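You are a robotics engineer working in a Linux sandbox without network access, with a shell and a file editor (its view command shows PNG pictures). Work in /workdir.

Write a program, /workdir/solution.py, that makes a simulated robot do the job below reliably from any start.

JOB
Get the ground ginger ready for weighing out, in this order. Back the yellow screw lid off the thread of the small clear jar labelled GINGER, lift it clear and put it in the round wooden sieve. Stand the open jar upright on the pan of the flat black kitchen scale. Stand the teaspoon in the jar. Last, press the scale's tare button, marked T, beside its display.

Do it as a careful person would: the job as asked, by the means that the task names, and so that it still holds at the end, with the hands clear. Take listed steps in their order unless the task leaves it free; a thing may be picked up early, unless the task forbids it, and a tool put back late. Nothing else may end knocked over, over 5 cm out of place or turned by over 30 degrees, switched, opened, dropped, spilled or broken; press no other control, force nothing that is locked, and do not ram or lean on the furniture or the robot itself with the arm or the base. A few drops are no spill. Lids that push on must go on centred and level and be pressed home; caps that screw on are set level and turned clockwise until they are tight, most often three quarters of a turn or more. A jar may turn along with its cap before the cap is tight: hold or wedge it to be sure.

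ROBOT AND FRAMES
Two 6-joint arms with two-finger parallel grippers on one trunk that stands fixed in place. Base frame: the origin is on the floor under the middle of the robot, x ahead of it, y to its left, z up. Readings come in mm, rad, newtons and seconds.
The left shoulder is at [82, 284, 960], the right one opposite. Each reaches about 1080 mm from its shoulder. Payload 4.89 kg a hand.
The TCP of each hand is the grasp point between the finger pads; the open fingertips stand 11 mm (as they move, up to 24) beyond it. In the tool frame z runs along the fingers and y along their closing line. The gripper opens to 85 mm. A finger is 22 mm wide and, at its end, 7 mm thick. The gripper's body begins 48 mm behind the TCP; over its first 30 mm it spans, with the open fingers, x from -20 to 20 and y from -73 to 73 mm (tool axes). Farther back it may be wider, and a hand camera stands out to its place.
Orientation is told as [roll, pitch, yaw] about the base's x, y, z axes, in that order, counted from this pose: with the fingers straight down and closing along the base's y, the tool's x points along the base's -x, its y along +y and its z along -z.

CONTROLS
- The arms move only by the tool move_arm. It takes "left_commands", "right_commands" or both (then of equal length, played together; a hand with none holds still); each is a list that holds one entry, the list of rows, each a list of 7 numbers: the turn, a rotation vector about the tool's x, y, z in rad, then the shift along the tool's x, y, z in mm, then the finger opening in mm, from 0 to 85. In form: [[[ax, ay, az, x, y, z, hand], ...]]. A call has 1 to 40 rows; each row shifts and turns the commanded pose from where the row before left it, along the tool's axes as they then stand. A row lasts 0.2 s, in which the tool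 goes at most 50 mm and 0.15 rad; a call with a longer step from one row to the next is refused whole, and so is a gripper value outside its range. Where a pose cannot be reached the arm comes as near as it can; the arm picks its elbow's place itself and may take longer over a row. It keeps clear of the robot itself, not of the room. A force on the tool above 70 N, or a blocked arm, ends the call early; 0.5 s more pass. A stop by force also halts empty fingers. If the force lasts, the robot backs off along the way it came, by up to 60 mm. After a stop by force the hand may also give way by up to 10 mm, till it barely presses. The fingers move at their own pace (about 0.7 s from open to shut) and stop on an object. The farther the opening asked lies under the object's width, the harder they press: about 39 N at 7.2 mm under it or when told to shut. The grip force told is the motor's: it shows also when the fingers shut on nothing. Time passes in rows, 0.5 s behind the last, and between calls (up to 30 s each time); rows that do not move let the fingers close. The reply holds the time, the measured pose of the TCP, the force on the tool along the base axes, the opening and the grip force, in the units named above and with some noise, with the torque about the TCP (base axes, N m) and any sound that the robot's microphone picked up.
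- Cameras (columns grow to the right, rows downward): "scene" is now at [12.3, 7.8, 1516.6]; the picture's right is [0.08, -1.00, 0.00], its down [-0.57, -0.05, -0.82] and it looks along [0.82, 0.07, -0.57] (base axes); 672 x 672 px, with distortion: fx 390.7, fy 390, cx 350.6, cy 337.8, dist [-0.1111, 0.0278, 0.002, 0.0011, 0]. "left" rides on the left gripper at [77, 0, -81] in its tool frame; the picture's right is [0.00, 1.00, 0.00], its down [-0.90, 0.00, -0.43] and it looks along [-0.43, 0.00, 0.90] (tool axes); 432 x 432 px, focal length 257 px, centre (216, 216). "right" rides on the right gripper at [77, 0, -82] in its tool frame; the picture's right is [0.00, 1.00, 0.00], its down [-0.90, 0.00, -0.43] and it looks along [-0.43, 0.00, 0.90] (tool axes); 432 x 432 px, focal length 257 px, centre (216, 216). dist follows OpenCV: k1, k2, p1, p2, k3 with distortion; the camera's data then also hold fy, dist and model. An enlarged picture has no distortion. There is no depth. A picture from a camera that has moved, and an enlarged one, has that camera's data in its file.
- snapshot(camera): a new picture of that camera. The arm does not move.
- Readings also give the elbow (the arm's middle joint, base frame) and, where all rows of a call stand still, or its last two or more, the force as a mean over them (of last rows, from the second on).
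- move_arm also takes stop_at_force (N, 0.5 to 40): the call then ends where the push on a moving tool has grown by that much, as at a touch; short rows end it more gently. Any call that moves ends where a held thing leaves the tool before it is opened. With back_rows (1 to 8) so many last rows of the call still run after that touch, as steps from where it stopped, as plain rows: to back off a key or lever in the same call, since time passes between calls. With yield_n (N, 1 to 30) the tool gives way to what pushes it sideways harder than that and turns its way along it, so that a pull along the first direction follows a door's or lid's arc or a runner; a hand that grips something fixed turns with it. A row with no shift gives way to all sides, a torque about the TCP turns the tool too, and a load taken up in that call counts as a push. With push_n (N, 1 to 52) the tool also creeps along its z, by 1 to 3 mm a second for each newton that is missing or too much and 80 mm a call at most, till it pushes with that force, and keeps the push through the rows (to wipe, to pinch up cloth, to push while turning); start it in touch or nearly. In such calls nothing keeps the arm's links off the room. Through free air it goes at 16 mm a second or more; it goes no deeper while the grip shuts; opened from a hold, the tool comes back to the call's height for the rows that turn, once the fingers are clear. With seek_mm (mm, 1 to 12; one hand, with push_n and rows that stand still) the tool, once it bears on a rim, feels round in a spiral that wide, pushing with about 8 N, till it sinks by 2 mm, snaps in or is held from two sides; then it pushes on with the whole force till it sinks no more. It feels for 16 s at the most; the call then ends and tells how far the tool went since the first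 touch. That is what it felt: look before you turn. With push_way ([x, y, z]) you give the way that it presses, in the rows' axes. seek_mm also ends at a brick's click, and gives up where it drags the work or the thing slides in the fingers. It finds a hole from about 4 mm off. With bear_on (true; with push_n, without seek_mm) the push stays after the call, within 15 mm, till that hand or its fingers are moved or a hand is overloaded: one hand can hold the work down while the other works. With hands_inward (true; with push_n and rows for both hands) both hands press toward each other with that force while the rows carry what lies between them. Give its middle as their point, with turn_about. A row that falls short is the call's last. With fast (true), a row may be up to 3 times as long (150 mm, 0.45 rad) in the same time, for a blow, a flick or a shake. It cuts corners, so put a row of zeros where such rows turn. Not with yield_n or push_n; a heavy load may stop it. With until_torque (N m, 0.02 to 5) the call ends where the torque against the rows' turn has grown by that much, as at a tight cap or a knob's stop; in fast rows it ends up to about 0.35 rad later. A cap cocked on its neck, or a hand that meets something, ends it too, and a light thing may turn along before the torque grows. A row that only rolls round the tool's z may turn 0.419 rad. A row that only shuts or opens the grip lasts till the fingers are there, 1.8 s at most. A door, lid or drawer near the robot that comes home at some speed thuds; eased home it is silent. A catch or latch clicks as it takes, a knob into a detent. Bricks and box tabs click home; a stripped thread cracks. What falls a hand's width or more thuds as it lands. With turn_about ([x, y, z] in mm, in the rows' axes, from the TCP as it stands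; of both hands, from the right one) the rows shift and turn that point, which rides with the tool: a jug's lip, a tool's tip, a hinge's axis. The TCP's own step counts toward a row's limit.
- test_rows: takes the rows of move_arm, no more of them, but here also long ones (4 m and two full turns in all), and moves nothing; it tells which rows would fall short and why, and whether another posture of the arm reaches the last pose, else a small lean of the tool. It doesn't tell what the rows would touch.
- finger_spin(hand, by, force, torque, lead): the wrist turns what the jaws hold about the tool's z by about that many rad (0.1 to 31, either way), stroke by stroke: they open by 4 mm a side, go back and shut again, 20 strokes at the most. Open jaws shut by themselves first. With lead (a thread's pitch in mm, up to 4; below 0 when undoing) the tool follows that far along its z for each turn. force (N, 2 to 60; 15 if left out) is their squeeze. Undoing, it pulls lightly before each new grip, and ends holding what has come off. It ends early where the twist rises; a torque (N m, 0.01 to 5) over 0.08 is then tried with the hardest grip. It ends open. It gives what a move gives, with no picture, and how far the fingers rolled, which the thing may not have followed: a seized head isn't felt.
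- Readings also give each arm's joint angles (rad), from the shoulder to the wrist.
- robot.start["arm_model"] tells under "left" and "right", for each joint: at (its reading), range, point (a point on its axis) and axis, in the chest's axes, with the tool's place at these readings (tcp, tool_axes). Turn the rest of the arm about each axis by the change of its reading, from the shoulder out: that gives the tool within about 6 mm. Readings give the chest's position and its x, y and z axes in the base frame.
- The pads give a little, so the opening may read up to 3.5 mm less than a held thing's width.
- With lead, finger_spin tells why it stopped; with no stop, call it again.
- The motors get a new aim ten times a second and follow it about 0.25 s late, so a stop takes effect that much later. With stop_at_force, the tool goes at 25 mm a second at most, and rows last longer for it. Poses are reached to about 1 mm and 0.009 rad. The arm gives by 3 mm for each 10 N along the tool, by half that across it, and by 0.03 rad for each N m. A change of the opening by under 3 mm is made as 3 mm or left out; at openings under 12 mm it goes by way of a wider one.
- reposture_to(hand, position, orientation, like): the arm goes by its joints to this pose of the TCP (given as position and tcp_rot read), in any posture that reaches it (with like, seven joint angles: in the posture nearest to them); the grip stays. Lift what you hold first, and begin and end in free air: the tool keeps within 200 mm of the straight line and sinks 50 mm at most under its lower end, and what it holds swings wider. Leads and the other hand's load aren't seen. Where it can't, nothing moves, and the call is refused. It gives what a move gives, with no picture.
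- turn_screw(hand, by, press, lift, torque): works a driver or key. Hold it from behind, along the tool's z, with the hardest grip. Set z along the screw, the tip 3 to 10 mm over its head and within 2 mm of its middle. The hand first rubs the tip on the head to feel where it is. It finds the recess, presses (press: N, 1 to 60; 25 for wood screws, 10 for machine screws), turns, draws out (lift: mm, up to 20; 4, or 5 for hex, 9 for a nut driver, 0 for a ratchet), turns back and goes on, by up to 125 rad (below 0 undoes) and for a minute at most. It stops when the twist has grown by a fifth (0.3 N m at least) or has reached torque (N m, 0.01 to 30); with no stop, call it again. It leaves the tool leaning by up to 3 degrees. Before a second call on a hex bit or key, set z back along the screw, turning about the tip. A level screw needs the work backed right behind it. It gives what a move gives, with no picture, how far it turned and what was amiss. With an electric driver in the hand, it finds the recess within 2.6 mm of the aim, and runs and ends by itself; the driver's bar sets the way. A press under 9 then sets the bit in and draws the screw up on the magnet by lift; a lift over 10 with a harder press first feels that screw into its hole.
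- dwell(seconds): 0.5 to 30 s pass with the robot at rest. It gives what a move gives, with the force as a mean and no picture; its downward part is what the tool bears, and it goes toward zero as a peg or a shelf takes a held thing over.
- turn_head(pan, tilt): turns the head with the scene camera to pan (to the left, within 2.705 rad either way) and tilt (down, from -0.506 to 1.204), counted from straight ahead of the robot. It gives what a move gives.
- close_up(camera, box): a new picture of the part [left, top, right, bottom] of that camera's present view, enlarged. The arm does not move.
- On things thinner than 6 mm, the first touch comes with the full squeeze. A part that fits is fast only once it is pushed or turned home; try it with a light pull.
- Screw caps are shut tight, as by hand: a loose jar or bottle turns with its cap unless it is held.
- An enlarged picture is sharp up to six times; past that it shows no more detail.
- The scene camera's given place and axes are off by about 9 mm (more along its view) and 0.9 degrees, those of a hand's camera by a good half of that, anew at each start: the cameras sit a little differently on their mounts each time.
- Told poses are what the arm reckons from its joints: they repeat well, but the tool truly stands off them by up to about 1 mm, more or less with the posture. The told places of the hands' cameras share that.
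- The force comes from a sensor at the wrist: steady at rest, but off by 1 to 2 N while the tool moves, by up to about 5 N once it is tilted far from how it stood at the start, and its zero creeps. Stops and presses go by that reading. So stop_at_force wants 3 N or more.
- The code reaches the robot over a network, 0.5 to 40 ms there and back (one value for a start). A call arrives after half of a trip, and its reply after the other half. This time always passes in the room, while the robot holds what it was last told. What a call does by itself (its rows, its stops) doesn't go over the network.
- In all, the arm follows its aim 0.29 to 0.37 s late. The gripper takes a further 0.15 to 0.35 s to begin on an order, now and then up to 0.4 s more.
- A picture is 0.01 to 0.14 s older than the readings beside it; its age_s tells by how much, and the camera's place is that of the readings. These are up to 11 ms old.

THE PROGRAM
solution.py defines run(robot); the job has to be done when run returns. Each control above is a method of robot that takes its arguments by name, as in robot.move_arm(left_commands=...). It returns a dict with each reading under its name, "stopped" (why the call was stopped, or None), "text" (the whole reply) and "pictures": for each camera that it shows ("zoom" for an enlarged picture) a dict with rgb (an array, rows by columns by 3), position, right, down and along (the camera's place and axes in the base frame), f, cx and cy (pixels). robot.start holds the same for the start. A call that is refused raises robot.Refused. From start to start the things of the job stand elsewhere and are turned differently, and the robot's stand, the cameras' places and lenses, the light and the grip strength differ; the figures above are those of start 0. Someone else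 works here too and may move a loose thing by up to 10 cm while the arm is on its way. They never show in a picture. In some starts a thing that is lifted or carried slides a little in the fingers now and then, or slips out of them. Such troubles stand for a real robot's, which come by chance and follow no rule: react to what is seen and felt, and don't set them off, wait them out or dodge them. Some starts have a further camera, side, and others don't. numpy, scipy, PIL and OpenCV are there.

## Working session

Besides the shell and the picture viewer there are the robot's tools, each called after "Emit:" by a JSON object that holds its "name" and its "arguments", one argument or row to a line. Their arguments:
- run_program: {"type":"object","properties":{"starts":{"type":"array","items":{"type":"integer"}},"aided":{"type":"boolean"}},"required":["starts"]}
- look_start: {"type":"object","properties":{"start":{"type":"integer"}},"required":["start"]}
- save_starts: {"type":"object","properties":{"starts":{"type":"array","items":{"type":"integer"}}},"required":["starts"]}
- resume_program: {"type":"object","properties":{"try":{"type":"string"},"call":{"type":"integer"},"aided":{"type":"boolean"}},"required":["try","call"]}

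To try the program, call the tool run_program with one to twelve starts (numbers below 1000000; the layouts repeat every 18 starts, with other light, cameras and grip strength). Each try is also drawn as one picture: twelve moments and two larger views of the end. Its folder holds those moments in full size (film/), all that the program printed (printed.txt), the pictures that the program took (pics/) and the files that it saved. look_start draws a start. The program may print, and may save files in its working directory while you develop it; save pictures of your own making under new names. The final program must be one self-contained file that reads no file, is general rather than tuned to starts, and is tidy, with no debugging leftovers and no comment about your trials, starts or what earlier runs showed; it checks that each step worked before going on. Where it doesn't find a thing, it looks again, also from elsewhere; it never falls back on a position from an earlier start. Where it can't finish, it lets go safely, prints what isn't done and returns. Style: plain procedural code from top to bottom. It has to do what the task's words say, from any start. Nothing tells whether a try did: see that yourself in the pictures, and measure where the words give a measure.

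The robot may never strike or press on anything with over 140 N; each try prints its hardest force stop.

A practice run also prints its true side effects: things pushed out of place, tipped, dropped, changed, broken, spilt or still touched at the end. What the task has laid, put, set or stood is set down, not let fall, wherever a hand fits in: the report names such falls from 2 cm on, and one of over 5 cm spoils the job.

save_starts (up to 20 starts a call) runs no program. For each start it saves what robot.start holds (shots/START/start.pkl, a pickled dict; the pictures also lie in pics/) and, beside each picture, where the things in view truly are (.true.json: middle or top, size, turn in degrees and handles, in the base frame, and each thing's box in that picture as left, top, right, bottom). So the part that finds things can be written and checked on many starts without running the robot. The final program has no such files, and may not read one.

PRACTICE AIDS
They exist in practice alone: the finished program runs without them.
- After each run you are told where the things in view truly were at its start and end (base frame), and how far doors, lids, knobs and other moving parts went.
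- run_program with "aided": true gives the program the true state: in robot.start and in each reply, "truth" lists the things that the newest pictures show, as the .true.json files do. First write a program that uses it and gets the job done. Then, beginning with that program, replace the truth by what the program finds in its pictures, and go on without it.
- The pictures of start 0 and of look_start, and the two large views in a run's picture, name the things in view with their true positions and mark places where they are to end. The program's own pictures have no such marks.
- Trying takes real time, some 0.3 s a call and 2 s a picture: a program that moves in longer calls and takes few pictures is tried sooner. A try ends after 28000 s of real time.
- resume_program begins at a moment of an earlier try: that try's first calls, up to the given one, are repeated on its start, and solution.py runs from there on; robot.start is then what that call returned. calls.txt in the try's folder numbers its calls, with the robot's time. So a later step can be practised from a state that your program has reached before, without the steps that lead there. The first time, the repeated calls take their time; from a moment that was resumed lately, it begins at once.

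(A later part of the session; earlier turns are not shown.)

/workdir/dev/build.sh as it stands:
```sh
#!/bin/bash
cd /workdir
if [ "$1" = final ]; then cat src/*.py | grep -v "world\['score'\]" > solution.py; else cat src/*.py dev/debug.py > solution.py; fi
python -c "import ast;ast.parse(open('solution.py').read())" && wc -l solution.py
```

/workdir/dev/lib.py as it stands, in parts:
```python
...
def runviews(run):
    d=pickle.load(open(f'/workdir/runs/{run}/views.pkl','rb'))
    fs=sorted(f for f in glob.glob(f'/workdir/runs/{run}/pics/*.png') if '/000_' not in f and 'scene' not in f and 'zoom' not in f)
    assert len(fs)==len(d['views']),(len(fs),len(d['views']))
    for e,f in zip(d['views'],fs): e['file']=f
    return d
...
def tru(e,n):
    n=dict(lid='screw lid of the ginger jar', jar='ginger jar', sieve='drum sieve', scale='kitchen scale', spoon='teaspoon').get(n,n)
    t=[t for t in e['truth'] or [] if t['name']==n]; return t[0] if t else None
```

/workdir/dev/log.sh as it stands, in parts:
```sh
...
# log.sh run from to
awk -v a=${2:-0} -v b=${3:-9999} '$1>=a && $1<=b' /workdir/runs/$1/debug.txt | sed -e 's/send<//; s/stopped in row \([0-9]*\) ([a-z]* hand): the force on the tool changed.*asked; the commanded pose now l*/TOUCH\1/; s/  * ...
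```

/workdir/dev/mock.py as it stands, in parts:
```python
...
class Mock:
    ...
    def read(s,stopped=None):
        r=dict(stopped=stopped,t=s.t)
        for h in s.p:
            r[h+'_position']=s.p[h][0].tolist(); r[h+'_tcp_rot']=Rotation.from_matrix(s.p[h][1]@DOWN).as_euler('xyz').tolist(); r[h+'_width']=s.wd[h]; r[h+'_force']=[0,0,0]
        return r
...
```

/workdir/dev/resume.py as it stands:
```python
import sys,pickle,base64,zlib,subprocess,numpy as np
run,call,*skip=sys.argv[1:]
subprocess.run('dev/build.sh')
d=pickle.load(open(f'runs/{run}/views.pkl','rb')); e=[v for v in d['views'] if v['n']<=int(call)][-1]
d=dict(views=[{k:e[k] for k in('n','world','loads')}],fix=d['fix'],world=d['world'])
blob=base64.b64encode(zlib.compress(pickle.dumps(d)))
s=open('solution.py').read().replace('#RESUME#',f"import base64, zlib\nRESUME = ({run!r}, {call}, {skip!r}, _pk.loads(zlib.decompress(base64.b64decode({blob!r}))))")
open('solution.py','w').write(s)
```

Emit:
{"name": "run_program", "arguments": {
  "starts": [62,53,1020,1021,1022,1023,1024,1025],
  "aided": true
}}

```text
start 62: the program ran to its end; ended at 236 s after 139 calls; force stops 0; side effects: none; picture: runs/029_start62/film.png
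truly, at the start (base frame, mm): ginger jar middle [850.0, 324.0, 950.0], turned 172.0 degrees; screw lid of the ginger jar middle [850.0, 324.0, 996.0], turned 172.0 degrees; drum sieve middle [1026.0, 302.0, 931.0], turned 5.0 degrees; kitchen scale pan top [768.0, -100.0, 918.0], turned -90.0 degrees; teaspoon middle [768.0, 91.0, 907.0], turned -86.0 degrees; phone stand middle [-1529.0, 1533.0, 895.0], turned -88.0 degrees; kitchen scale tare button middle [664.0, -155.0, 919.0], slid to -0.0 (shut 0.0, open 2.0); kitchen scale middle [750.0, -100.0, 909.0], turned -90.0 degrees
truly, at the end (base frame, mm): ginger jar middle [768.0, -100.0, 968.0], turned 132.0 degrees; screw lid of the ginger jar middle [1028.0, 303.0, 923.0], turned 41.0 degrees; drum sieve middle [1026.0, 302.0, 931.0], turned 5.0 degrees; kitchen scale pan top [768.0, -100.0, 918.0], turned -90.0 degrees; teaspoon middle [782.0, -104.0, 992.0], turned 166.0 degrees; phone stand middle [-1529.0, 1533.0, 895.0], turned -88.0 degrees; kitchen scale tare button middle [664.0, -155.0, 919.0], slid to -0.0 (shut 0.0, open 2.0); sponge middle [650.0, 280.0, 916.0]; mug middle [680.0, -380.0, 947.0], turned -160.0 degrees; batch card middle [650.0, 470.0, 901.0], turned -88.0 degrees; rubber stamp middle [820.0, 420.0, 939.0], turned -80.0 degrees; ink pad middle [634.0, 660.0, 906.0], turned 0.0 degrees; kitchen scale middle [750.0, -100.0, 909.0], turned -90.0 degrees; desk fan vanes middle [915.0, 613.0, 1165.0], turned to 0.0 degrees (shut 0.0, open 180.0); lid of the ink pad middle [706.0, 660.0, 905.0], turned to 180.0 degrees (shut 0.0, open 180.0)
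truly, parts that move: kitchen scale tare button slides from 0 (shut) to 2 (open) mm: -0 at the start, -0 to 1.6 on the way, -0 at the end; desk fan vanes turns from 0 (shut) to 180 (open) degrees: 0 at the start, 0 to 0 on the way, 0 at the end; desk fan speed dial turns from 0 (shut) to 120 (open) degrees: 0 at the start, 0 to 0 on the way, 0 at the end; lid of the ink pad turns from 0 (shut) to 180 (open) degrees: 180 at the start, 180 to 180 on the way, 180 at the end; second drawer slides from 0 (shut) to 455 (open) mm: 0 at the start, 0 to 0 on the way, 0 at the end
Done: find the things.
Done: unscrew the lid.
Done: put the lid in the sieve.
Done: stand the jar on the scale.
Done: stand the spoon in the jar.
Done: press the tare button.

start 53: the program ran to its end; ended at 220 s after 124 calls; force stops 0; side effects: none; picture: runs/029_start53/film.png
truly, at the start (base frame, mm): ginger jar middle [816.0, 138.0, 950.0], turned 168.0 degrees; screw lid of the ginger jar middle [816.0, 138.0, 996.0], turned 168.0 degrees; drum sieve middle [930.0, 280.0, 931.0], turned 0.0 degrees; kitchen scale pan top [768.0, -100.0, 918.0], turned -90.0 degrees; teaspoon middle [699.0, 124.0, 907.0], turned 122.0 degrees; kitchen scale tare button middle [664.0, -155.0, 919.0], slid to -0.0 (shut 0.0, open 2.0)
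truly, at the end (base frame, mm): ginger jar middle [767.0, -99.0, 968.0], turned 177.0 degrees; screw lid of the ginger jar middle [929.0, 280.0, 923.0], turned 63.0 degrees; drum sieve middle [930.0, 280.0, 931.0], turned 0.0 degrees; kitchen scale pan top [768.0, -100.0, 918.0], turned -90.0 degrees; teaspoon middle [780.0, -98.0, 989.0], turned 166.0 degrees; kitchen scale tare button middle [664.0, -155.0, 919.0], slid to -0.0 (shut 0.0, open 2.0); sponge middle [650.0, 280.0, 916.0]; mug middle [680.0, -380.0, 947.0], turned -160.0 degrees; batch card middle [650.0, 470.0, 901.0], turned -88.0 degrees; rubber stamp middle [820.0, 420.0, 939.0], turned -80.0 degrees; ink pad middle [634.0, 660.0, 906.0], turned 0.0 degrees; kitchen scale middle [750.0, -100.0, 909.0], turned -90.0 degrees; desk fan vanes middle [915.0, 613.0, 1165.0], turned to 0.0 degrees (shut 0.0, open 180.0); lid of the ink pad middle [706.0, 660.0, 905.0], turned to 180.0 degrees (shut 0.0, open 180.0)
truly, parts that move: kitchen scale tare button slides from 0 (shut) to 2 (open) mm: -0 at the start, -0 to 1.6 on the way, -0 at the end; desk fan vanes turns from 0 (shut) to 180 (open) degrees: 0 at the start, 0 to 0 on the way, 0 at the end; desk fan speed dial turns from 0 (shut) to 120 (open) degrees: 0 at the start, 0 to 0 on the way, 0 at the end; lid of the ink pad turns from 0 (shut) to 180 (open) degrees: 180 at the start, 180 to 180 on the way, 180 at the end; top drawer slides from 0 (shut) to 455 (open) mm: 0 at the start, 0 to 0 on the way, 0 at the end; second drawer slides from 0 (shut) to 455 (open) mm: 0 at the start, 0 to 0 on the way, 0 at the end; kettle switch turns from 0 (shut) to 14 (open) degrees: 0 at the start, 0 to 0 on the way, 0 at the end
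Done: find the things.
Done: unscrew the lid.
Done: put the lid in the sieve.
Done: stand the jar on the scale.
Done: stand the spoon in the jar.
Done: press the tare button.

start 1020: the program ran to its end; ended at 352 s after 189 calls; force stops 0; side effects: teaspoon on the floor; picture: runs/029_start1020/film.png
truly, at the start (base frame, mm): ginger jar middle [870.0, 86.0, 950.0], turned 180.0 degrees; screw lid of the ginger jar middle [870.0, 86.0, 996.0], turned 180.0 degrees; drum sieve middle [1030.0, 278.0, 931.0], turned 169.0 degrees; kitchen scale pan top [818.0, -100.0, 918.0], turned -90.0 degrees; teaspoon middle [721.0, 163.0, 907.0], turned 16.0 degrees; phone stand middle [-1441.0, 1659.0, 895.0], turned 108.0 degrees; kitchen scale tare button middle [714.0, -155.0, 919.0], slid to -0.0 (shut 0.0, open 2.0); sponge middle [700.0, 280.0, 916.0]
truly, at the end (base frame, mm): ginger jar middle [819.0, -101.0, 968.0], turned 166.0 degrees; screw lid of the ginger jar middle [1025.0, 280.0, 923.0], turned 28.0 degrees; drum sieve middle [1030.0, 278.0, 931.0], turned 169.0 degrees; kitchen scale pan top [818.0, -100.0, 918.0], turned -90.0 degrees; teaspoon middle [90.0, 448.0, 8.0], turned -179.0 degrees; phone stand middle [-1441.0, 1659.0, 895.0], turned 108.0 degrees; kitchen scale tare button middle [714.0, -155.0, 919.0], slid to -0.0 (shut 0.0, open 2.0); sponge middle [700.0, 280.0, 916.0]; batch card middle [700.0, 470.0, 901.0], turned -88.0 degrees; mug middle [730.0, -380.0, 947.0], turned -160.0 degrees; rubber stamp middle [870.0, 420.0, 939.0], turned -80.0 degrees; ink pad middle [684.0, 660.0, 906.0], turned 0.0 degrees; kitchen scale middle [800.0, -100.0, 909.0], turned -90.0 degrees
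truly, parts that move: kitchen scale tare button slides from 0 (shut) to 2 (open) mm: -0 at the start, -0 to -0 on the way, -0 at the end; desk fan vanes turns from 0 (shut) to 180 (open) degrees: 0 at the start, 0 to 0 on the way, 0 at the end; desk fan speed dial turns from 0 (shut) to 120 (open) degrees: 0 at the start, 0 to 0 on the way, 0 at the end; lid of the ink pad turns from 0 (shut) to 180 (open) degrees: 180 at the start, 180 to 180 on the way, 180 at the end; top drawer slides from 0 (shut) to 455 (open) mm: 0 at the start, 0 to 0 on the way, -0 at the end; second drawer slides from 0 (shut) to 455 (open) mm: 0 at the start, 0 to 0 on the way, 0 at the end; left cupboard door turns from 0 (shut) to 108 (open) degrees: 0 at the start, 0 to 0 on the way, 0 at the end
Done: find the things.
Done: unscrew the lid.
Done: put the lid in the sieve.
Done: stand the jar on the scale.
Not done: stand the spoon in the jar, press the tare button (the spoon is not to be seen).

start 1021: the program ran to its end; ended at 196 s after 116 calls; force stops 0; side effects: none; picture: runs/029_start1021/film.png
truly, at the start (base frame, mm): ginger jar middle [780.0, 99.0, 950.0], turned 134.0 degrees; screw lid of the ginger jar middle [780.0, 99.0, 996.0], turned 134.0 degrees; drum sieve middle [956.0, 356.0, 931.0], turned 1.0 degrees; kitchen scale pan top [768.0, -50.0, 918.0], turned -90.0 degrees; teaspoon middle [751.0, 301.0, 907.0], turned -67.0 degrees; phone stand middle [-1458.0, 1720.0, 895.0], turned 138.0 degrees; kitchen scale tare button middle [664.0, -105.0, 919.0], slid to -0.0 (shut 0.0, open 2.0); sponge middle [650.0, 330.0, 916.0]
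truly, at the end (base frame, mm): ginger jar middle [769.0, -52.0, 968.0], turned 127.0 degrees; screw lid of the ginger jar middle [956.0, 356.0, 923.0], turned 34.0 degrees; drum sieve middle [956.0, 356.0, 931.0], turned 1.0 degrees; kitchen scale pan top [768.0, -50.0, 918.0], turned -90.0 degrees; teaspoon middle [781.0, -65.0, 998.0], turned 129.0 degrees; phone stand middle [-1458.0, 1720.0, 895.0], turned 138.0 degrees; kitchen scale tare button middle [664.0, -105.0, 919.0], slid to -0.0 (shut 0.0, open 2.0); sponge middle [650.0, 330.0, 916.0]; mug middle [680.0, -330.0, 947.0], turned -160.0 degrees; batch card middle [650.0, 520.0, 901.0], turned -88.0 degrees; rubber stamp middle [820.0, 470.0, 939.0], turned -80.0 degrees; kitchen scale middle [750.0, -50.0, 909.0], turned -90.0 degrees; ink pad middle [634.0, 710.0, 906.0], turned 0.0 degrees
truly, parts that move: kitchen scale tare button slides from 0 (shut) to 2 (open) mm: -0 at the start, -0 to 1.6 on the way, -0 at the end; kettle lid turns from 0 (shut) to 82 (open) degrees: -0 at the start, -0 to -0 on the way, -0 at the end; desk fan vanes turns from 0 (shut) to 180 (open) degrees: 0 at the start, 0 to 0 on the way, 0 at the end; top drawer slides from 0 (shut) to 455 (open) mm: 0 at the start, 0 to 0 on the way, 0 at the end; desk fan speed dial turns from 0 (shut) to 120 (open) degrees: 0 at the start, 0 to 0 on the way, 0 at the end; lid of the ink pad turns from 0 (shut) to 180 (open) degrees: 180 at the start, 180 to 180 on the way, 180 at the end; second drawer slides from 0 (shut) to 455 (open) mm: 0 at the start, 0 to 0 on the way, 0 at the end; left cupboard door turns from 0 (shut) to 108 (open) degrees: 0 at the start, 0 to 0 on the way, 0 at the end
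Done: find the things.
Done: unscrew the lid.
Done: put the lid in the sieve.
Done: stand the jar on the scale.
Done: stand the spoon in the jar.
Done: press the tare button.

start 1022: the program ran to its end; ended at 224 s after 132 calls; force stops 0; side effects: none; picture: runs/029_start1022/film.png
truly, at the start (base frame, mm): ginger jar middle [761.0, 161.0, 950.0], turned -40.0 degrees; screw lid of the ginger jar middle [761.0, 161.0, 996.0], turned -40.0 degrees; drum sieve middle [1013.0, 230.0, 931.0], turned 11.0 degrees; kitchen scale pan top [768.0, -150.0, 918.0], turned -90.0 degrees; teaspoon middle [648.0, 11.0, 907.0], turned -135.0 degrees; kitchen scale tare button middle [664.0, -205.0, 919.0], slid to -0.0 (shut 0.0, open 2.0); sponge middle [650.0, 230.0, 916.0]
truly, at the end (base frame, mm): ginger jar middle [768.0, -153.0, 968.0], turned -29.0 degrees; screw lid of the ginger jar middle [1013.0, 229.0, 923.0], turned -154.0 degrees; drum sieve middle [1013.0, 230.0, 931.0], turned 11.0 degrees; kitchen scale pan top [768.0, -150.0, 918.0], turned -90.0 degrees; teaspoon middle [779.0, -159.0, 988.0], turned 141.0 degrees; kitchen scale tare button middle [664.0, -205.0, 919.0], slid to -0.0 (shut 0.0, open 2.0); batch card middle [650.0, 420.0, 901.0], turned -88.0 degrees; sponge middle [650.0, 230.0, 916.0]; mug middle [680.0, -430.0, 947.0], turned -160.0 degrees; rubber stamp middle [820.0, 370.0, 939.0], turned -80.0 degrees; ink pad middle [634.0, 610.0, 906.0], turned 0.0 degrees; kitchen scale middle [750.0, -150.0, 909.0], turned -90.0 degrees; desk fan vanes middle [915.0, 563.0, 1165.0], turned to 0.0 degrees (shut 0.0, open 180.0); lid of the ink pad middle [706.0, 610.0, 905.0], turned to 180.0 degrees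 (shut 0.0, open 180.0)
truly, parts that move: kitchen scale tare button slides from 0 (shut) to 2 (open) mm: -0 at the start, -0 to 1.7 on the way, -0 at the end; desk fan vanes turns from 0 (shut) to 180 (open) degrees: 0 at the start, 0 to 0 on the way, 0 at the end; lid of the ink pad turns from 0 (shut) to 180 (open) degrees: 180 at the start, 180 to 180 on the way, 180 at the end; desk fan speed dial turns from 0 (shut) to 120 (open) degrees: 0 at the start, 0 to 0 on the way, 0 at the end; top drawer slides from 0 (shut) to 455 (open) mm: 0 at the start, 0 to 0 on the way, 0 at the end; second drawer slides from 0 (shut) to 455 (open) mm: 0 at the start, 0 to 0 on the way, 0 at the end; kettle switch turns from 0 (shut) to 14 (open) degrees: 0 at the start, 0 to 0 on the way, 0 at the end; kettle lid turns from 0 (shut) to 82 (open) degrees: -0 at the start, -0 to -0 on the way, -0 at the end
Done: find the things.
Done: unscrew the lid.
Done: put the lid in the sieve.
Done: stand the jar on the scale.
Done: stand the spoon in the jar.
Done: press the tare button.

start 1023: the program ran to its end; ended at 215 s after 131 calls; force stops 0; side effects: none; picture: runs/029_start1023/film.png
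truly, at the start (base frame, mm): ginger jar middle [776.0, 303.0, 950.0], turned -64.0 degrees; screw lid of the ginger jar middle [776.0, 303.0, 996.0], turned -64.0 degrees; drum sieve middle [930.0, 330.0, 931.0], turned 0.0 degrees; kitchen scale pan top [768.0, -50.0, 918.0], turned -90.0 degrees; teaspoon middle [594.0, 129.0, 907.0], turned 110.0 degrees; phone stand middle [-1302.0, 1819.0, 895.0], turned 31.0 degrees; kitchen scale tare button middle [664.0, -105.0, 919.0], slid to -0.0 (shut 0.0, open 2.0); mug middle [680.0, -330.0, 947.0], turned -160.0 degrees; sponge middle [650.0, 330.0, 916.0]; kitchen scale middle [750.0, -50.0, 909.0], turned -90.0 degrees
truly, at the end (base frame, mm): ginger jar middle [770.0, -51.0, 968.0], turned -80.0 degrees; screw lid of the ginger jar middle [932.0, 330.0, 923.0], turned -176.0 degrees; drum sieve middle [930.0, 330.0, 931.0], turned 0.0 degrees; kitchen scale pan top [768.0, -50.0, 918.0], turned -90.0 degrees; teaspoon middle [783.0, -53.0, 990.0], turned 161.0 degrees; phone stand middle [-1302.0, 1819.0, 895.0], turned 31.0 degrees; kitchen scale tare button middle [664.0, -105.0, 919.0], slid to -0.0 (shut 0.0, open 2.0); sponge middle [650.0, 330.0, 916.0]; mug middle [680.0, -330.0, 947.0], turned -160.0 degrees; batch card middle [650.0, 520.0, 901.0], turned -88.0 degrees; rubber stamp middle [820.0, 470.0, 939.0], turned -80.0 degrees; kitchen scale middle [750.0, -50.0, 909.0], turned -90.0 degrees; ink pad middle [634.0, 710.0, 906.0], turned 0.0 degrees
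truly, parts that move: kitchen scale tare button slides from 0 (shut) to 2 (open) mm: -0 at the start, -0 to 2 on the way, -0 at the end; kettle lid turns from 0 (shut) to 82 (open) degrees: -0 at the start, -0 to -0 on the way, -0 at the end; desk fan vanes turns from 0 (shut) to 180 (open) degrees: 0 at the start, 0 to 0 on the way, 0 at the end; top drawer slides from 0 (shut) to 455 (open) mm: 0 at the start, 0 to 0 on the way, 0 at the end; desk fan speed dial turns from 0 (shut) to 120 (open) degrees: 0 at the start, 0 to 0 on the way, 0 at the end; second drawer slides from 0 (shut) to 455 (open) mm: 0 at the start, 0 to 0 on the way, 0 at the end; left cupboard door turns from 0 (shut) to 108 (open) degrees: 0 at the start, 0 to 0 on the way, 0 at the end
Done: find the things.
Done: unscrew the lid.
Done: put the lid in the sieve.
Done: stand the jar on the scale.
Done: stand the spoon in the jar.
Done: press the tare button.

start 1024: the program ran to its end; ended at 196 s after 114 calls; force stops 0; side effects: none; picture: runs/029_start1024/film.png
truly, at the start (base frame, mm): ginger jar middle [762.0, 198.0, 950.0], turned 167.0 degrees; screw lid of the ginger jar middle [762.0, 198.0, 996.0], turned 167.0 degrees; drum sieve middle [930.0, 230.0, 931.0], turned 0.0 degrees; kitchen scale pan top [768.0, -150.0, 918.0], turned -90.0 degrees; teaspoon middle [839.0, 80.0, 907.0], turned 24.0 degrees; kitchen scale tare button middle [664.0, -205.0, 919.0], slid to -0.0 (shut 0.0, open 2.0); sponge middle [650.0, 230.0, 916.0]
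truly, at the end (base frame, mm): ginger jar middle [769.0, -153.0, 968.0], turned 127.0 degrees; screw lid of the ginger jar middle [931.0, 229.0, 923.0], turned 33.0 degrees; drum sieve middle [930.0, 230.0, 931.0], turned 0.0 degrees; kitchen scale pan top [768.0, -150.0, 918.0], turned -90.0 degrees; teaspoon middle [775.0, -162.0, 988.0], turned 138.0 degrees; kitchen scale tare button middle [664.0, -205.0, 919.0], slid to -0.0 (shut 0.0, open 2.0); batch card middle [650.0, 420.0, 901.0], turned -88.0 degrees; sponge middle [650.0, 230.0, 916.0]; mug middle [680.0, -430.0, 947.0], turned -160.0 degrees; rubber stamp middle [820.0, 370.0, 939.0], turned -80.0 degrees; ink pad middle [634.0, 610.0, 906.0], turned 0.0 degrees; kitchen scale middle [750.0, -150.0, 909.0], turned -90.0 degrees; desk fan vanes middle [915.0, 563.0, 1165.0], turned to 0.0 degrees (shut 0.0, open 180.0); lid of the ink pad middle [706.0, 610.0, 905.0], turned to 180.0 degrees (shut 0.0, open 180.0)
truly, parts that move: kitchen scale tare button slides from 0 (shut) to 2 (open) mm: -0 at the start, -0 to 1.6 on the way, -0 at the end; desk fan vanes turns from 0 (shut) to 180 (open) degrees: 0 at the start, 0 to 0 on the way, 0 at the end; lid of the ink pad turns from 0 (shut) to 180 (open) degrees: 180 at the start, 180 to 180 on the way, 180 at the end; desk fan speed dial turns from 0 (shut) to 120 (open) degrees: 0 at the start, 0 to 0 on the way, 0 at the end; top drawer slides from 0 (shut) to 455 (open) mm: 0 at the start, 0 to 0 on the way, 0 at the end; second drawer slides from 0 (shut) to 455 (open) mm: 0 at the start, 0 to 0 on the way, 0 at the end
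Done: find the things.
Done: unscrew the lid.
Done: put the lid in the sieve.
Done: stand the jar on the scale.
Done: stand the spoon in the jar.
Done: press the tare button.

start 1025: the program ran to its end; ended at 216 s after 124 calls; force stops 0; side effects: none; picture: runs/029_start1025/film.png
truly, at the start (base frame, mm): ginger jar middle [816.0, 138.0, 950.0], turned 168.0 degrees; screw lid of the ginger jar middle [816.0, 138.0, 996.0], turned 168.0 degrees; drum sieve middle [930.0, 280.0, 931.0], turned 0.0 degrees; kitchen scale pan top [768.0, -100.0, 918.0], turned -90.0 degrees; teaspoon middle [699.0, 124.0, 907.0], turned 122.0 degrees; phone stand middle [-1482.0, 1575.0, 895.0], turned 171.0 degrees; kitchen scale tare button middle [664.0, -155.0, 919.0], slid to -0.0 (shut 0.0, open 2.0)
truly, at the end (base frame, mm): ginger jar middle [768.0, -100.0, 968.0], turned 156.0 degrees; screw lid of the ginger jar middle [928.0, 280.0, 923.0], turned 63.0 degrees; drum sieve middle [930.0, 280.0, 931.0], turned 0.0 degrees; kitchen scale pan top [768.0, -100.0, 918.0], turned -90.0 degrees; teaspoon middle [779.0, -105.0, 990.0], turned 151.0 degrees; phone stand middle [-1482.0, 1575.0, 895.0], turned 171.0 degrees; kitchen scale tare button middle [664.0, -155.0, 919.0], slid to -0.0 (shut 0.0, open 2.0); sponge middle [650.0, 280.0, 916.0]; mug middle [680.0, -380.0, 947.0], turned -160.0 degrees; batch card middle [650.0, 470.0, 901.0], turned -88.0 degrees; rubber stamp middle [820.0, 420.0, 939.0], turned -80.0 degrees; ink pad middle [634.0, 660.0, 906.0], turned 0.0 degrees; kitchen scale middle [750.0, -100.0, 909.0], turned -90.0 degrees; desk fan vanes middle [915.0, 613.0, 1165.0], turned to 0.0 degrees (shut 0.0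, open 180.0); lid of the ink pad middle [706.0, 660.0, 905.0], turned to 180.0 degrees (shut 0.0, open 180.0)
truly, parts that move: kitchen scale tare button slides from 0 (shut) to 2 (open) mm: -0 at the start, -0 to 1.6 on the way, -0 at the end; desk fan vanes turns from 0 (shut) to 180 (open) degrees: 0 at the start, 0 to 0 on the way, 0 at the end; lid of the ink pad turns from 0 (shut) to 180 (open) degrees: 180 at the start, 180 to 180 on the way, 180 at the end; top drawer slides from 0 (shut) to 455 (open) mm: 0 at the start, 0 to 0 on the way, 0 at the end
Done: find the things.
Done: unscrew the lid.
Done: put the lid in the sieve.
Done: stand the jar on the scale.
Done: stand the spoon in the jar.
Done: press the tare button.
```

```bash
cd /workdir; for d in runs/029_*; do echo $d $(grep -o "zero .*" $d/debug.txt | tr '\n' ' ') clicks $(grep -c "click" $d/debug.txt); done
```

```text
runs/029_start1020 clicks 0
runs/029_start1021 zero True clicks 1
runs/029_start1022 zero False zero False zero True clicks 3
runs/029_start1023 zero True clicks 1
runs/029_start1024 zero True clicks 1
runs/029_start1025 zero False zero True clicks 2
runs/029_start53 zero False zero True clicks 2
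runs/029_start62 zero False zero True clicks 2
```

```bash
cd /workdir; awk '/stand_spoon|spoon/ && !s {s=0} /choose_spoon_grip|pick_up_spoon/ {s=1} s' runs/029_start1020/debug.txt | grep -v "choose free_route" | sed 's/send<//; s/the force on the tool changed.*/TOUCH/' | cut -c1-165 | head -60; grep "find spoon" runs/029_start1020/debug.txt | head -1
```

```text
100  179.1 L grip<pick_up_spoon [ 560.5  380.3 1199.1] F [-1.2 -1.6  0.3] w 30.0 
101  181.0 L move<travel [ 661.5  145.7 1006.7] F [-1.7 -0.8  1. ] w 30.0 
102  183.5    find spoon left [721.6 163.2  16.1] 0.91 0.85 true [721.0, 163.0, 907.0] tilt 0 err 0.7
103  183.5 L move<close_in [674.9 150.8 979. ] F [-1.3 -1.2  1.2] w 30.0 
104  186.2    find spoon left [721.4 162.8  16.5] 0.93 0.88 true [721.0, 163.0, 907.0] tilt 0 err 0.4
105  186.2 L move<close_in [684.5 152.5 957.4] F [-1.  -1.9  1.8] w 30.0 
106  188.5    find spoon left [721.3 163.1  16. ] 0.94 0.92 true [721.0, 163.0, 907.0] tilt 0 err 0.3
107  188.5 L move<close_in [694.7 155.4 935.1] F [-1.  -1.1  0.8] w 30.0 
108  190.7    find spoon left [721.9 162.7  17. ] 0.93 0.90 true [721.0, 163.0, 907.0] tilt 0 err 1.0
109  190.7 L move<pick_up_spoon [698.7 155.6 925.2] F [-1.  -1.9  2.1] w 30.0 stopped in row 8 (left hand): TOUCH
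110  193.6 L grip<pick_up_spoon [698.5 155.5 925.9] F [-0.5 -1.5  2.3] w 7.2 
111  195.1 L move<pick_up_spoon [698.3 155.6 965.2] F [-0.7 -0.6 -0.3] w 0.0 stopped in row 4 (left hand): the held thing left the tool; the commanded pose is now th
112  196.8 L move<travel [ 559.7  379.5 1199.1] F [-0.9 -1.7  0.4] w 0.0 
113  199.4    handle 0.05
114  199.4 L grip<stand_spoon_in_jar [ 559.9  379.6 1198.9] F [-0.6 -0.9  0.4] w 85.2 
115  201.3 L move<travel [ 670.4  140.8 1134.5] F [-1.5  0.   0.6] w 85.2 
116  203.6    find spoon left [714.9 158.7  16.5] 0.86 0.77 true [715.0, 159.0, 907.0] tilt 0 err 0.3
117  203.6 L grip<pick_up_spoon [ 670.2  140.5 1134.4] F [-1.1 -0.4  0.5] w 29.6 
118  206.0 L move<travel [ 656.5  141.  1006.5] F [-0.9 -1.6  2. ] w 29.6 
119  207.4    find spoon left [714.5 159.   16.2] 0.92 0.88 true [715.0, 159.0, 907.0] tilt 0 err 0.5
120  207.4 L move<close_in [668.2 146.3 979.1] F [-1.  -0.7  1. ] w 29.6 
121  210.0    find spoon left [716.6 159.1  16.3] 0.90 0.86 true [715.0, 159.0, 907.0] tilt 0 err 1.6
122  210.0 L move<close_in [680.1 148.2 956.6] F [-1.2 -0.7  1.3] w 29.6 
123  212.3    find spoon left [715.9 159.1  16.4] 0.94 0.91 true [715.0, 159.0, 907.0] tilt 0 err 0.9
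124  212.3 L move<close_in [689.2 150.9 936.4] F [-0.9 -1.4  0.8] w 29.6 
125  214.7    find spoon left [713.7 159.1  16.2] 0.94 0.91 true [715.0, 159.0, 907.0] tilt 0 err 1.3
126  214.7 L move<pick_up_spoon [690.8 152.1 925.3] F [-2.2 -1.8  1.5] w 29.6 stopped in row 9 (left hand): TOUCH
127  217.7 L grip<pick_up_spoon [690.7 152.3 925.8] F [-2.1 -1.1  2.5] w 7.6 
128  219.1 L move<pick_up_spoon [690.2 151.8 965.4] F [-1.2 -1.1 -0.3] w 7.6 
129  220.6 L move<travel [ 690.6  152.1 1048.3] F [-0.7 -1.3  0.4] w 7.6 
130  221.9 L move<travel [ 745.9   32.9 1097.6] F [-0.2 -2.9  2.1] w 0.0 stopped in row 10 (left hand): the held thing left the tool; the commanded pose is now the m
131  224.7 L move<travel [ 559.7  380.1 1199.2] F [-0.9 -1.5  1. ] w 0.0 
132  227.7    handle 0.11
133  227.7 L grip<stand_spoon_in_jar [ 560.1  379.8 1198.8] F [-1.5 -1.5  0.9] w 85.2 
134  229.4 L move<travel [ 714.8   21.  1133.5] F [-1.8 -1.1  0.7] w 85.2 
135  232.3    find spoon left [744.8  42.5  49.3] 0.82 0.68 true [746.0, 45.0, 907.0] tilt 13 err 2.8
135  232.3    choose choose_spoon_grip<stand_spoon_in_jar  n 1 last 15 max 15
136  232.3 L grip<pick_up_spoon [ 714.8   21.4 1133.3] F [-1.3 -0.4  0.6] w 30.0 
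137  234.3 L move<travel [ 704.7   -4.1 1007.7] F [-0.7  0.   0.2] w 30.0 
138  235.8    find spoon left [746.1  45.3  49. ] 0.88 0.79 true [746.0, 45.0, 907.0] tilt 13 err 0.4
139  235.8 L move<close_in [714.7   9.2 978.7] F [-2.1 -0.7  0.3] w 30.0 
140  238.3    find spoon left [744.7  43.7  49.3] 0.92 0.87 true [746.0, 45.0, 907.0] tilt 13 err 1.9
141  238.3 L move<close_in [720.2  15.  956.6] F [-1.4 -0.1 -0.2] w 30.0 
142  240.6    find spoon left [745.3  45.4  48.8] 0.94 0.89 true [746.0, 45.0, 907.0] tilt 13 err 0.8
143  240.6 L move<close_in [726.8  24.  936.4] F [-1.2 -0.3  0.2] w 30.0 
144  242.7    find spoon left [746.   45.3  48.6] 0.90 0.84 true [746.0, 45.0, 907.0] tilt 13 err 0.3
145  242.7 L move<pick_up_spoon [730.1  26.5 925.3] F [-1.8  0.2  1.3] w 30.0 stopped in row 8 (left hand): TOUCH
146  245.6 L grip<pick_up_spoon [730.2  26.3 925.9] F [-1.9 -0.1  2.3] w 7.6 
147  247.5 L move<pick_up_spoon [730.   26.6 965.2] F [-1.6 -0.2 -0.9] w 7.6 
148  249.0 L move<travel [ 729.9   26.6 1049.1] F [-1.6  0.2 -0.8] w 7.2 
149  250.3 L move<travel [ 803.6  -91.  1149.6] F [ 0.9 -4.2  2.1] w 3.2 
150  254.3 L move<travel [ 558.4  379.  1197.2] F [-1.3 -1.5  0.8] w 3.2 
151  259.1    handle 0.07
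152  259.1 L grip<stand_spoon_in_jar [ 558.5  379.2 1197.2] F [-1.2 -1.5  1.1] w 85.2  heard: thud, thud
153  260.9 L move<travel [ 715.  -114.7 1115.9] F [-1.7 -1.3  1.2] w 85.2 
154  264.6    find spoon left None 0.42 -0.08 true [90.0, 448.0, 8.0] tilt 176
155  264.6 L move<travel [ 610.9  136.7 1131.5] F [-0.8 -0.9  0.5] w 85.2 
156  268.2    find spoon left None 0.45 0.01 true [90.0, 448.0, 8.0] tilt 176
157  268.2 L move<travel [ 826.   277.9 1132. ] F [-2.1 -0.5  0.5] w 85.2 
158  271.8    find spoon left None 0.37 0.09 true [90.0, 448.0, 8.0] tilt 176
 15   21.4    find spoon left [720.3 162.2  15.7] 0.74 0.67 true [721.0, 163.0, 907.0] tilt 0 err 1.1
```

```bash
cd /workdir; cat > dev/t26.py <<'E'
import sys; sys.path.insert(0,'dev')
exec(open('dev/lib.py').read())
d=runviews('029_start1020')
for e in d['views']:
    if e['n'] in (144,151): print(e['n'],e['file'],tru(e,'spoon'),file=sys.stderr)
E
python dev/t26.py; ls runs/029_start1020/film | tr '\n' ' '; python dev/resume.py 029_start1020 148 unscrew_lid lay_lid_in_sieve stand_jar_on_scale >/dev/null; cat > solution.py <<'E'
import numpy as np, cv2
def run(robot):
    ims=[]
    for c in ('left','right'):
        r=robot.snapshot(camera=c); ims.append(np.ascontiguousarray(r['pictures'][c]['rgb']))
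        print([t for t in r['truth'] if t['name']=='teaspoon'], r['left_position'], r['left_tcp_rot'], r['left_width'])
    cv2.imwrite('watch.png',np.hstack(ims)[...,::-1])
E
```

```text
00_0s.png 01_20s.png 02_48s.png 03_68s.png 04_86s.png 05_103s.png 06_144s.png 07_179s.png 08_210s.png 09_248s.png 10_307s.png 11_352s.png 144 /workdir/runs/029_start1020/pics/172_left.png {'name': 'teaspoon', 'centre': [746.0, 45.0, 907.0], 'size': [140.0, 29.0, 14.0], 'yaw': 47.0, 'tilt': 13, 'foot_top_z': [897.0, 918.0], 'handles': [[733.0, 31.0, 907.0]]}
151 /workdir/runs/029_start1020/pics/180_right.png {'name': 'teaspoon', 'centre': [582.0, 384.0, 1181.0], 'size': [140.0, 29.0, 14.0], 'yaw': 10.0, 'tilt': 88, 'foot_top_z': [1161.0, 1201.0], 'handles': [[563.0, 381.0, 1180.0]]}
```

Emit:
{"name": "resume_program", "arguments": {
  "try": "029_start1020",
  "call": 149,
  "aided": true
}}

```text
start 1020: the program crashed; ended at 254 s after 1 calls; force stops 0; side effects: teaspoon is still touched; picture: runs/030_start1020/film.png
truly, at the start (base frame, mm): ginger jar middle [870.0, 86.0, 950.0], turned 180.0 degrees; screw lid of the ginger jar middle [870.0, 86.0, 996.0], turned 180.0 degrees; drum sieve middle [1030.0, 278.0, 931.0], turned 169.0 degrees; kitchen scale pan top [818.0, -100.0, 918.0], turned -90.0 degrees; teaspoon middle [721.0, 163.0, 907.0], turned 16.0 degrees; phone stand middle [-1441.0, 1659.0, 895.0], turned 108.0 degrees; kitchen scale tare button middle [714.0, -155.0, 919.0], slid to -0.0 (shut 0.0, open 2.0); sponge middle [700.0, 280.0, 916.0]
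truly, at the end (base frame, mm): ginger jar middle [819.0, -101.0, 968.0], turned 166.0 degrees; screw lid of the ginger jar middle [1025.0, 280.0, 923.0], turned 28.0 degrees; drum sieve middle [1030.0, 278.0, 931.0], turned 169.0 degrees; kitchen scale pan top [818.0, -100.0, 918.0], turned -90.0 degrees; teaspoon middle [819.0, -98.0, 1127.0], turned 81.0 degrees; phone stand middle [-1441.0, 1659.0, 895.0], turned 108.0 degrees; kitchen scale tare button middle [714.0, -155.0, 919.0], slid to -0.0 (shut 0.0, open 2.0); kitchen scale middle [800.0, -100.0, 909.0], turned -90.0 degrees; mug middle [730.0, -380.0, 947.0], turned -160.0 degrees; flour scoop middle [1070.0, -160.0, 921.0], turned 88.0 degrees; funnel middle [1070.0, 80.0, 962.0], turned 20.0 degrees; turmeric jar middle [1090.0, -60.0, 1460.0], turned -95.0 degrees; galangal jar middle [1090.0, -165.0, 1460.0], turned -92.0 degrees
truly, parts that move: kitchen scale tare button slides from 0 (shut) to 2 (open) mm: -0 at the start, -0 to -0 on the way, -0 at the end; desk fan vanes turns from 0 (shut) to 180 (open) degrees: 0 at the start, 0 to 0 on the way, 0 at the end; top drawer slides from 0 (shut) to 455 (open) mm: 0 at the start, 0 to 0 on the way, 0 at the end; desk fan speed dial turns from 0 (shut) to 120 (open) degrees: 0 at the start, 0 to 0 on the way, 0 at the end; lid of the ink pad turns from 0 (shut) to 180 (open) degrees: 180 at the start, 180 to 180 on the way, 180 at the end; second drawer slides from 0 (shut) to 455 (open) mm: 0 at the start, 0 to 0 on the way, 0 at the end; left cupboard door turns from 0 (shut) to 108 (open) degrees: 0 at the start, 0 to 0 on the way, 0 at the end
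Traceback (most recent call last):
  File "solution.py", line 6, in run
    print([t for t in r['truth'] if t['name']=='teaspoon'], r['left_position'], r['left_tcp_rot'], r['left_width'])
                                                            ~^^^^^^^^^^^^^^^^^
KeyError: 'left_position'
```

View /workdir/runs/030_start1020/watch.png

```text
The path /workdir/runs/030_start1020/watch.png does not exist. Please provide a valid path.
```

```bash
cd /workdir && wc -l src/*.py && cat src/a_head.py && cat src/f_move.py
```

```text
  122 src/a_head.py
  140 src/b_view.py
  267 src/c_find.py
  188 src/e_plan.py
  165 src/f_move.py
  501 src/g_job.py
 1383 total
"""Open the ginger jar, lay its lid in the sieve, stand the jar on the scale, stand the teaspoon in it, and tare.

The right hand holds and carries the jar and presses the button; the left hand handles the lid and the spoon.
Everything is found with the two hand cameras. Lengths are in mm, angles in degrees unless they are joint angles.
A pose is a pair: the TCP's position, and a matrix with the tool's axes as its columns.
"""
from contextlib import suppress

import cv2
import numpy as np
from scipy import ndimage
from scipy.optimize import least_squares, minimize
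from scipy.spatial import cKDTree
from scipy.spatial.transform import Rotation

# Sizes of the things; heights count from what they stand on.
JAR_RADIUS, JAR_HEIGHT, GINGER_DEPTH = 35.5, 100, 40
LID_RADIUS, LID_HEIGHT, LID_TOP = 34.7, 14, 103
SIEVE_RADIUS, SIEVE_HEIGHT, SIEVE_FLOOR = 88, 62, 16
SCALE_HALF, SCALE_HEIGHT = (110, 85), 18
PAN, DISPLAY, BUTTON = (18, 0), (-86, 0), (-86, -55)  # from the scale's middle: towards its back, to its left
SPOON_PINCH, SPOON_NECK = -13, 5  # places to hold the spoon, from its middle towards its bowl
FAN_FOOT, FAN_REACH = 100, 145

# The arms.
SHOULDER = dict(left=np.array([60.0, 420.0, 960.0]), right=np.array([60.0, -420.0, 960.0]))
UPPER_ARM, FOREARM, WRIST_ASIDE, WRIST_LINK, WRIST_TO_TCP = 425, 392, 134, 100, 242
FINGER_HALF = 11  # half a finger's width
FINGER_BALLS = 12  # so many of the balls that cover a hand belong to its fingers
CAMERA_PLACE, CAMERA_ALONG = np.array([77.0, 0.0, -81.0]), np.array([-0.43, 0.0, 0.9])  # in the tool frame
WRIST_UP = [0.1, 0.1, 0.0, 1.7, -0.5, -1.57, 0.0]  # a posture that keeps the right wrist above a level tool
STROKE = 60  # how far the left hand turns the lid with each grip
OTHER = dict(left='right', right='left')

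AREA = (500, 1220, -450, 800)  # the part of the room that is searched: x from, to, y from, to
UP = np.array([0.0, 0.0, 1.0])
DOWN = np.diag([-1.0, 1.0, -1.0])  # the tool's axes with its fingers straight down
ASIDE = np.array([300.0, 700.0, 1300.0]), DOWN  # stands in for the left hand where it will have made way

now = {}  # the latest readings
world = {}  # what has been found so far
loads = {}  # for a hand that holds something, balls that cover it (tool frame)
opening = {}  # the opening that each hand was last told
gripped = {}  # the opening at which each hand's fingers then stopped
hidden = {}  # for a thing, how near the hand had come when it could no longer be made out
camera_fix = {}  # each hand camera's shift and turn on its mount


class Failed(Exception):
    """A step cannot be finished."""


class Slipped(Failed):
    """A held thing has left the fingers."""


# ---------------------------------------------------------------- geometry

def at(xy, height):
    """The point at this height above the counter."""
    return np.array([xy[0], xy[1], world['counter'] + height])


def lifted(xy, height):
    """Many points at these heights above the counter."""
    z = np.broadcast_to(world['counter'] + np.asarray(height, float), xy.shape[:-1])
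    return np.concatenate([xy, z[..., None]], axis=-1)


def way(heading):
    """The level unit vector along a heading."""
    return np.array([np.cos(np.radians(heading)), np.sin(np.radians(heading)), 0.0])


def bearing(step):
    """The heading of a vector."""
    return np.degrees(np.arctan2(step[1], step[0]))


def apart(a, b):
    """The distance between two places, seen from above."""
    return np.hypot(a[0] - b[0], a[1] - b[1])


def distances(points, centre):
    """The distances of many places from one, seen from above."""
    return np.linalg.norm(points[..., :2] - centre[:2], axis=-1)


def placed(thing, local):
    """Points given along and across a thing (x, y, heading), in the base frame's x and y."""
    return thing[:2] + np.asarray(local, float) @ np.array([way(thing[2])[:2], way(thing[2] + 90)[:2]])


def lattice(xs, ys):
    return np.stack(np.meshgrid(xs, ys, indexing='ij'), axis=-1).astype(float)


def cells(step):
    """A grid of places over the area that is searched."""
    return lattice(np.arange(AREA[0], AREA[1], step), np.arange(AREA[2], AREA[3], step))


def circle(count):
    angles = np.arange(count) * 2 * np.pi / count
    return np.column_stack([np.cos(angles), np.sin(angles)])


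def corners(xs, ys, zs):
    return np.array([[x, y, z] for x in xs for y in ys for z in zs], float)


def column(xy, top):
    """Points above these places, from the counter up to a height."""
    return np.vstack([lifted(xy, height) for height in np.linspace(0, top, int(top / 8) + 2)])


def fingertip(width):
    """How far the fingertips stand beyond the TCP."""
    return np.interp(width, [30, 70, 85], [23.5, 15, 11])


# ---------------------------------------------------------------- moving and looking

def emptied(hand):
    """Whether the fingers have closed on, past what they had gripped."""
    return now[hand + '_width'] < max(gripped[hand] - 4, gripped[hand] / 2)


def send(robot, hand, rows, **options):
    """Play the rows; True if they were stopped early."""
    for first in range(0, len(rows), 40):
        now.update(robot.move_arm(**{hand + '_commands': [rows[first:first + 40]]}, **options))
        if hand in loads and emptied(hand):
            del loads[hand]
            raise Slipped(f'the {hand} hand lost what it held')
        if now['stopped']:
            return True
    return False


def grip(robot, hand, width):
    """Open or shut the fingers and tell where they stopped."""
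    loads.pop(hand, None)
    if opening[hand] != width:
        opening[hand] = width
        send(robot, hand, [[0, 0, 0, 0, 0, 0, width]])
    gripped[hand] = now[hand + '_width']
    return gripped[hand]


def shut_on(robot, hand, radius):
    """Shut the fingers and tell whether they have met something round of this size."""
    return abs(grip(robot, hand, 0) - 2 * radius) < 6


def hold(hand, points, radius):
    """Note that the hand now carries something that balls round these points cover."""
    position, axes = pose(hand)
    loads[hand] = np.column_stack([(points - position) @ axes, np.full(len(points), radius)])


def move(robot, hand, goal, step=40, touch=None):
    """Go straight to a pose. With touch, stop where the force has grown by that much, and tell whether it did."""
    positions, frames = line(hand, pose(hand), goal, step, 0.135)
    turns = Rotation.from_matrix(frames[:-1].transpose(0, 2, 1) @ frames[1:]).as_rotvec()
    shifts = np.einsum('nij,ni->nj', frames[:-1], np.diff(positions, axis=0))
    rows = np.column_stack([turns, shifts, np.full(len(turns), opening[hand])]).tolist()
    if touch:
        return send(robot, hand, rows, stop_at_force=touch)
    if send(robot, hand, rows) or np.linalg.norm(pose(hand)[0] - goal[0]) > 10:
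        raise Failed(f'the {hand} hand was held up on its way')
    return False


def travel(robot, hand, goal):
    """Go to a pose through free air."""
    route = free_route(hand, goal)
    if route is None:
        raise Failed(f'there is no free way for the {hand} hand')
    for end in route[1:]:
        if np.linalg.norm(end[0] - pose(hand)[0]) > 2 or np.abs(end[1] - pose(hand)[1]).max() > 0.02:
            move(robot, hand, end)


def rest(robot, hand):
    travel(robot, hand, resting(hand))


def set_down(robot, hand, goal):
    """Lower what is held along a straight line to a pose, and on from there till it rests."""
    if not move(robot, hand, goal, 4, touch=5) and not move(robot, hand, raised(goal, -20), 3, touch=5):
        raise Failed(f'the {hand} hand feels nothing under what it holds')


def let_go(robot, hand, width=85, distance=120):
    """Open the fingers and back away along them."""
    grip(robot, hand, width)
    move(robot, hand, backed(pose(hand), distance), 20)


def mask_robot(view, hand):
    """Mask what the hand holds, and the other arm."""
    position, axes = pose(hand)
    if hand in loads:
        cover = loads[hand][:, None, :3] + corners([-1, 1], [-1, 1], [-1, 1]) * loads[hand][:, None, 3:]
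        mask_out(view, position + cover.reshape(-1, 3) @ axes.T)
    position, axes = pose(OTHER[hand])
    (middles,), radii = body_balls(OTHER[hand], position[None], axes[None], now[OTHER[hand] + '_width'])
    for middle, radius in zip(middles, radii + 4):
        if (middle - view['place']) @ view['axes'][:, 2] > 2 * radius:
            mask_out(view, middle + radius * circle(12) @ view['axes'][:, :2].T)


def look(robot, hand):
    """A new view from a hand's camera."""
    now.update(robot.snapshot(camera=hand))
    view = make_view(hand, now['pictures'][hand], *pose(hand), now[hand + '_width'])
    mask_robot(view, hand)
    return view


def look_down_at(robot, target, distance):
    """Bring the left camera over a point, as near as there is room for, and take a picture past what the hand holds."""
    sight = CAMERA_PLACE + distance * (CAMERA_ALONG + [0, 0.35 * ('left' in loads), 0])
    options = []
    for pitch in (25, 40, 55, 70):
        for turn in (25, -25, 50, -50):
            axes = tool(outward('left', target) + turn, pitch, 180)
            options.append((target - axes @ sight, axes))
    rolls = arm_shape('left', *map(np.array, zip(pose('left'), *options)))[1]
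    room = obstacles()
    for i in np.argsort(np.abs(rolls[1:] - rolls[0]) > 180, kind='stable'):
        if clearance('left', [options[i]] * 2, room) > 45 and free_route('left', options[i]):
            travel(robot, 'left', options[i])
            break
    return look(robot, 'left')


def search(robot, name, last=None):
    """Find a thing afresh: look where it was last, and then from other places over the counter."""
    last = world.get(name) if last is None else last
    spots = [(640, 150), (850, 300), (800, -50), (620, 380), (950, 100), (600, -100), (540, 150)]
    for spot in spots if last is None else [last] + spots:
        found = FINDERS[name]([look_down_at(robot, at(spot, 0), 340)])
        if found is not None:
            world[name] = found
            return
    raise Failed(f'the {name} is not to be seen')


def find_again(robot, name, view):
    """Find a thing in a view, near where it was, or else search for it."""
    seen = FINDERS[name]([view], world[name])
    if seen is None:
        search(robot, name)
    else:
        world[name] = seen


def differ(a, b):
    """Whether the first sighting is missing, or too far from the second to be of a thing that has stayed put."""
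    return a is None or apart(a, b) > 7 or np.any(np.abs((a[2:] - b[2:] + 180) % 360 - 180) > 7)


def close_in(robot, hand, name, goal, stages, watcher=None):
    """Bring the hand along its fingers towards a pose at a thing, looking at each of these distances from it.

    Gives the pose as corrected by the last look. Where the thing is not seen in its place, the hand backs out,
    the thing is searched for and None is given. If it was only hidden, the next try goes by touch from there on.
    """
    planned, blind = world[name], hidden.pop(name, -1)
    travel(robot, hand, backed(goal, stages[0]))
    for stage in stages:
        bumped = stage != stages[0] and move(robot, hand, backed(shifted(goal, planned, world[name]), stage), touch=10)
        last = world[name]
        seen = FINDERS[name]([look(robot, watcher or hand)], last) if stage > blind else last
        if bumped or differ(seen, last):
            move(robot, hand, backed(pose(hand), stages[0] - stage), 20)
            search(robot, name)
            if differ(seen, world[name]) and not differ(last, world[name]):
                hidden[name] = stage
            return None
        world[name] = seen
    return shifted(goal, planned, world[name])
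```

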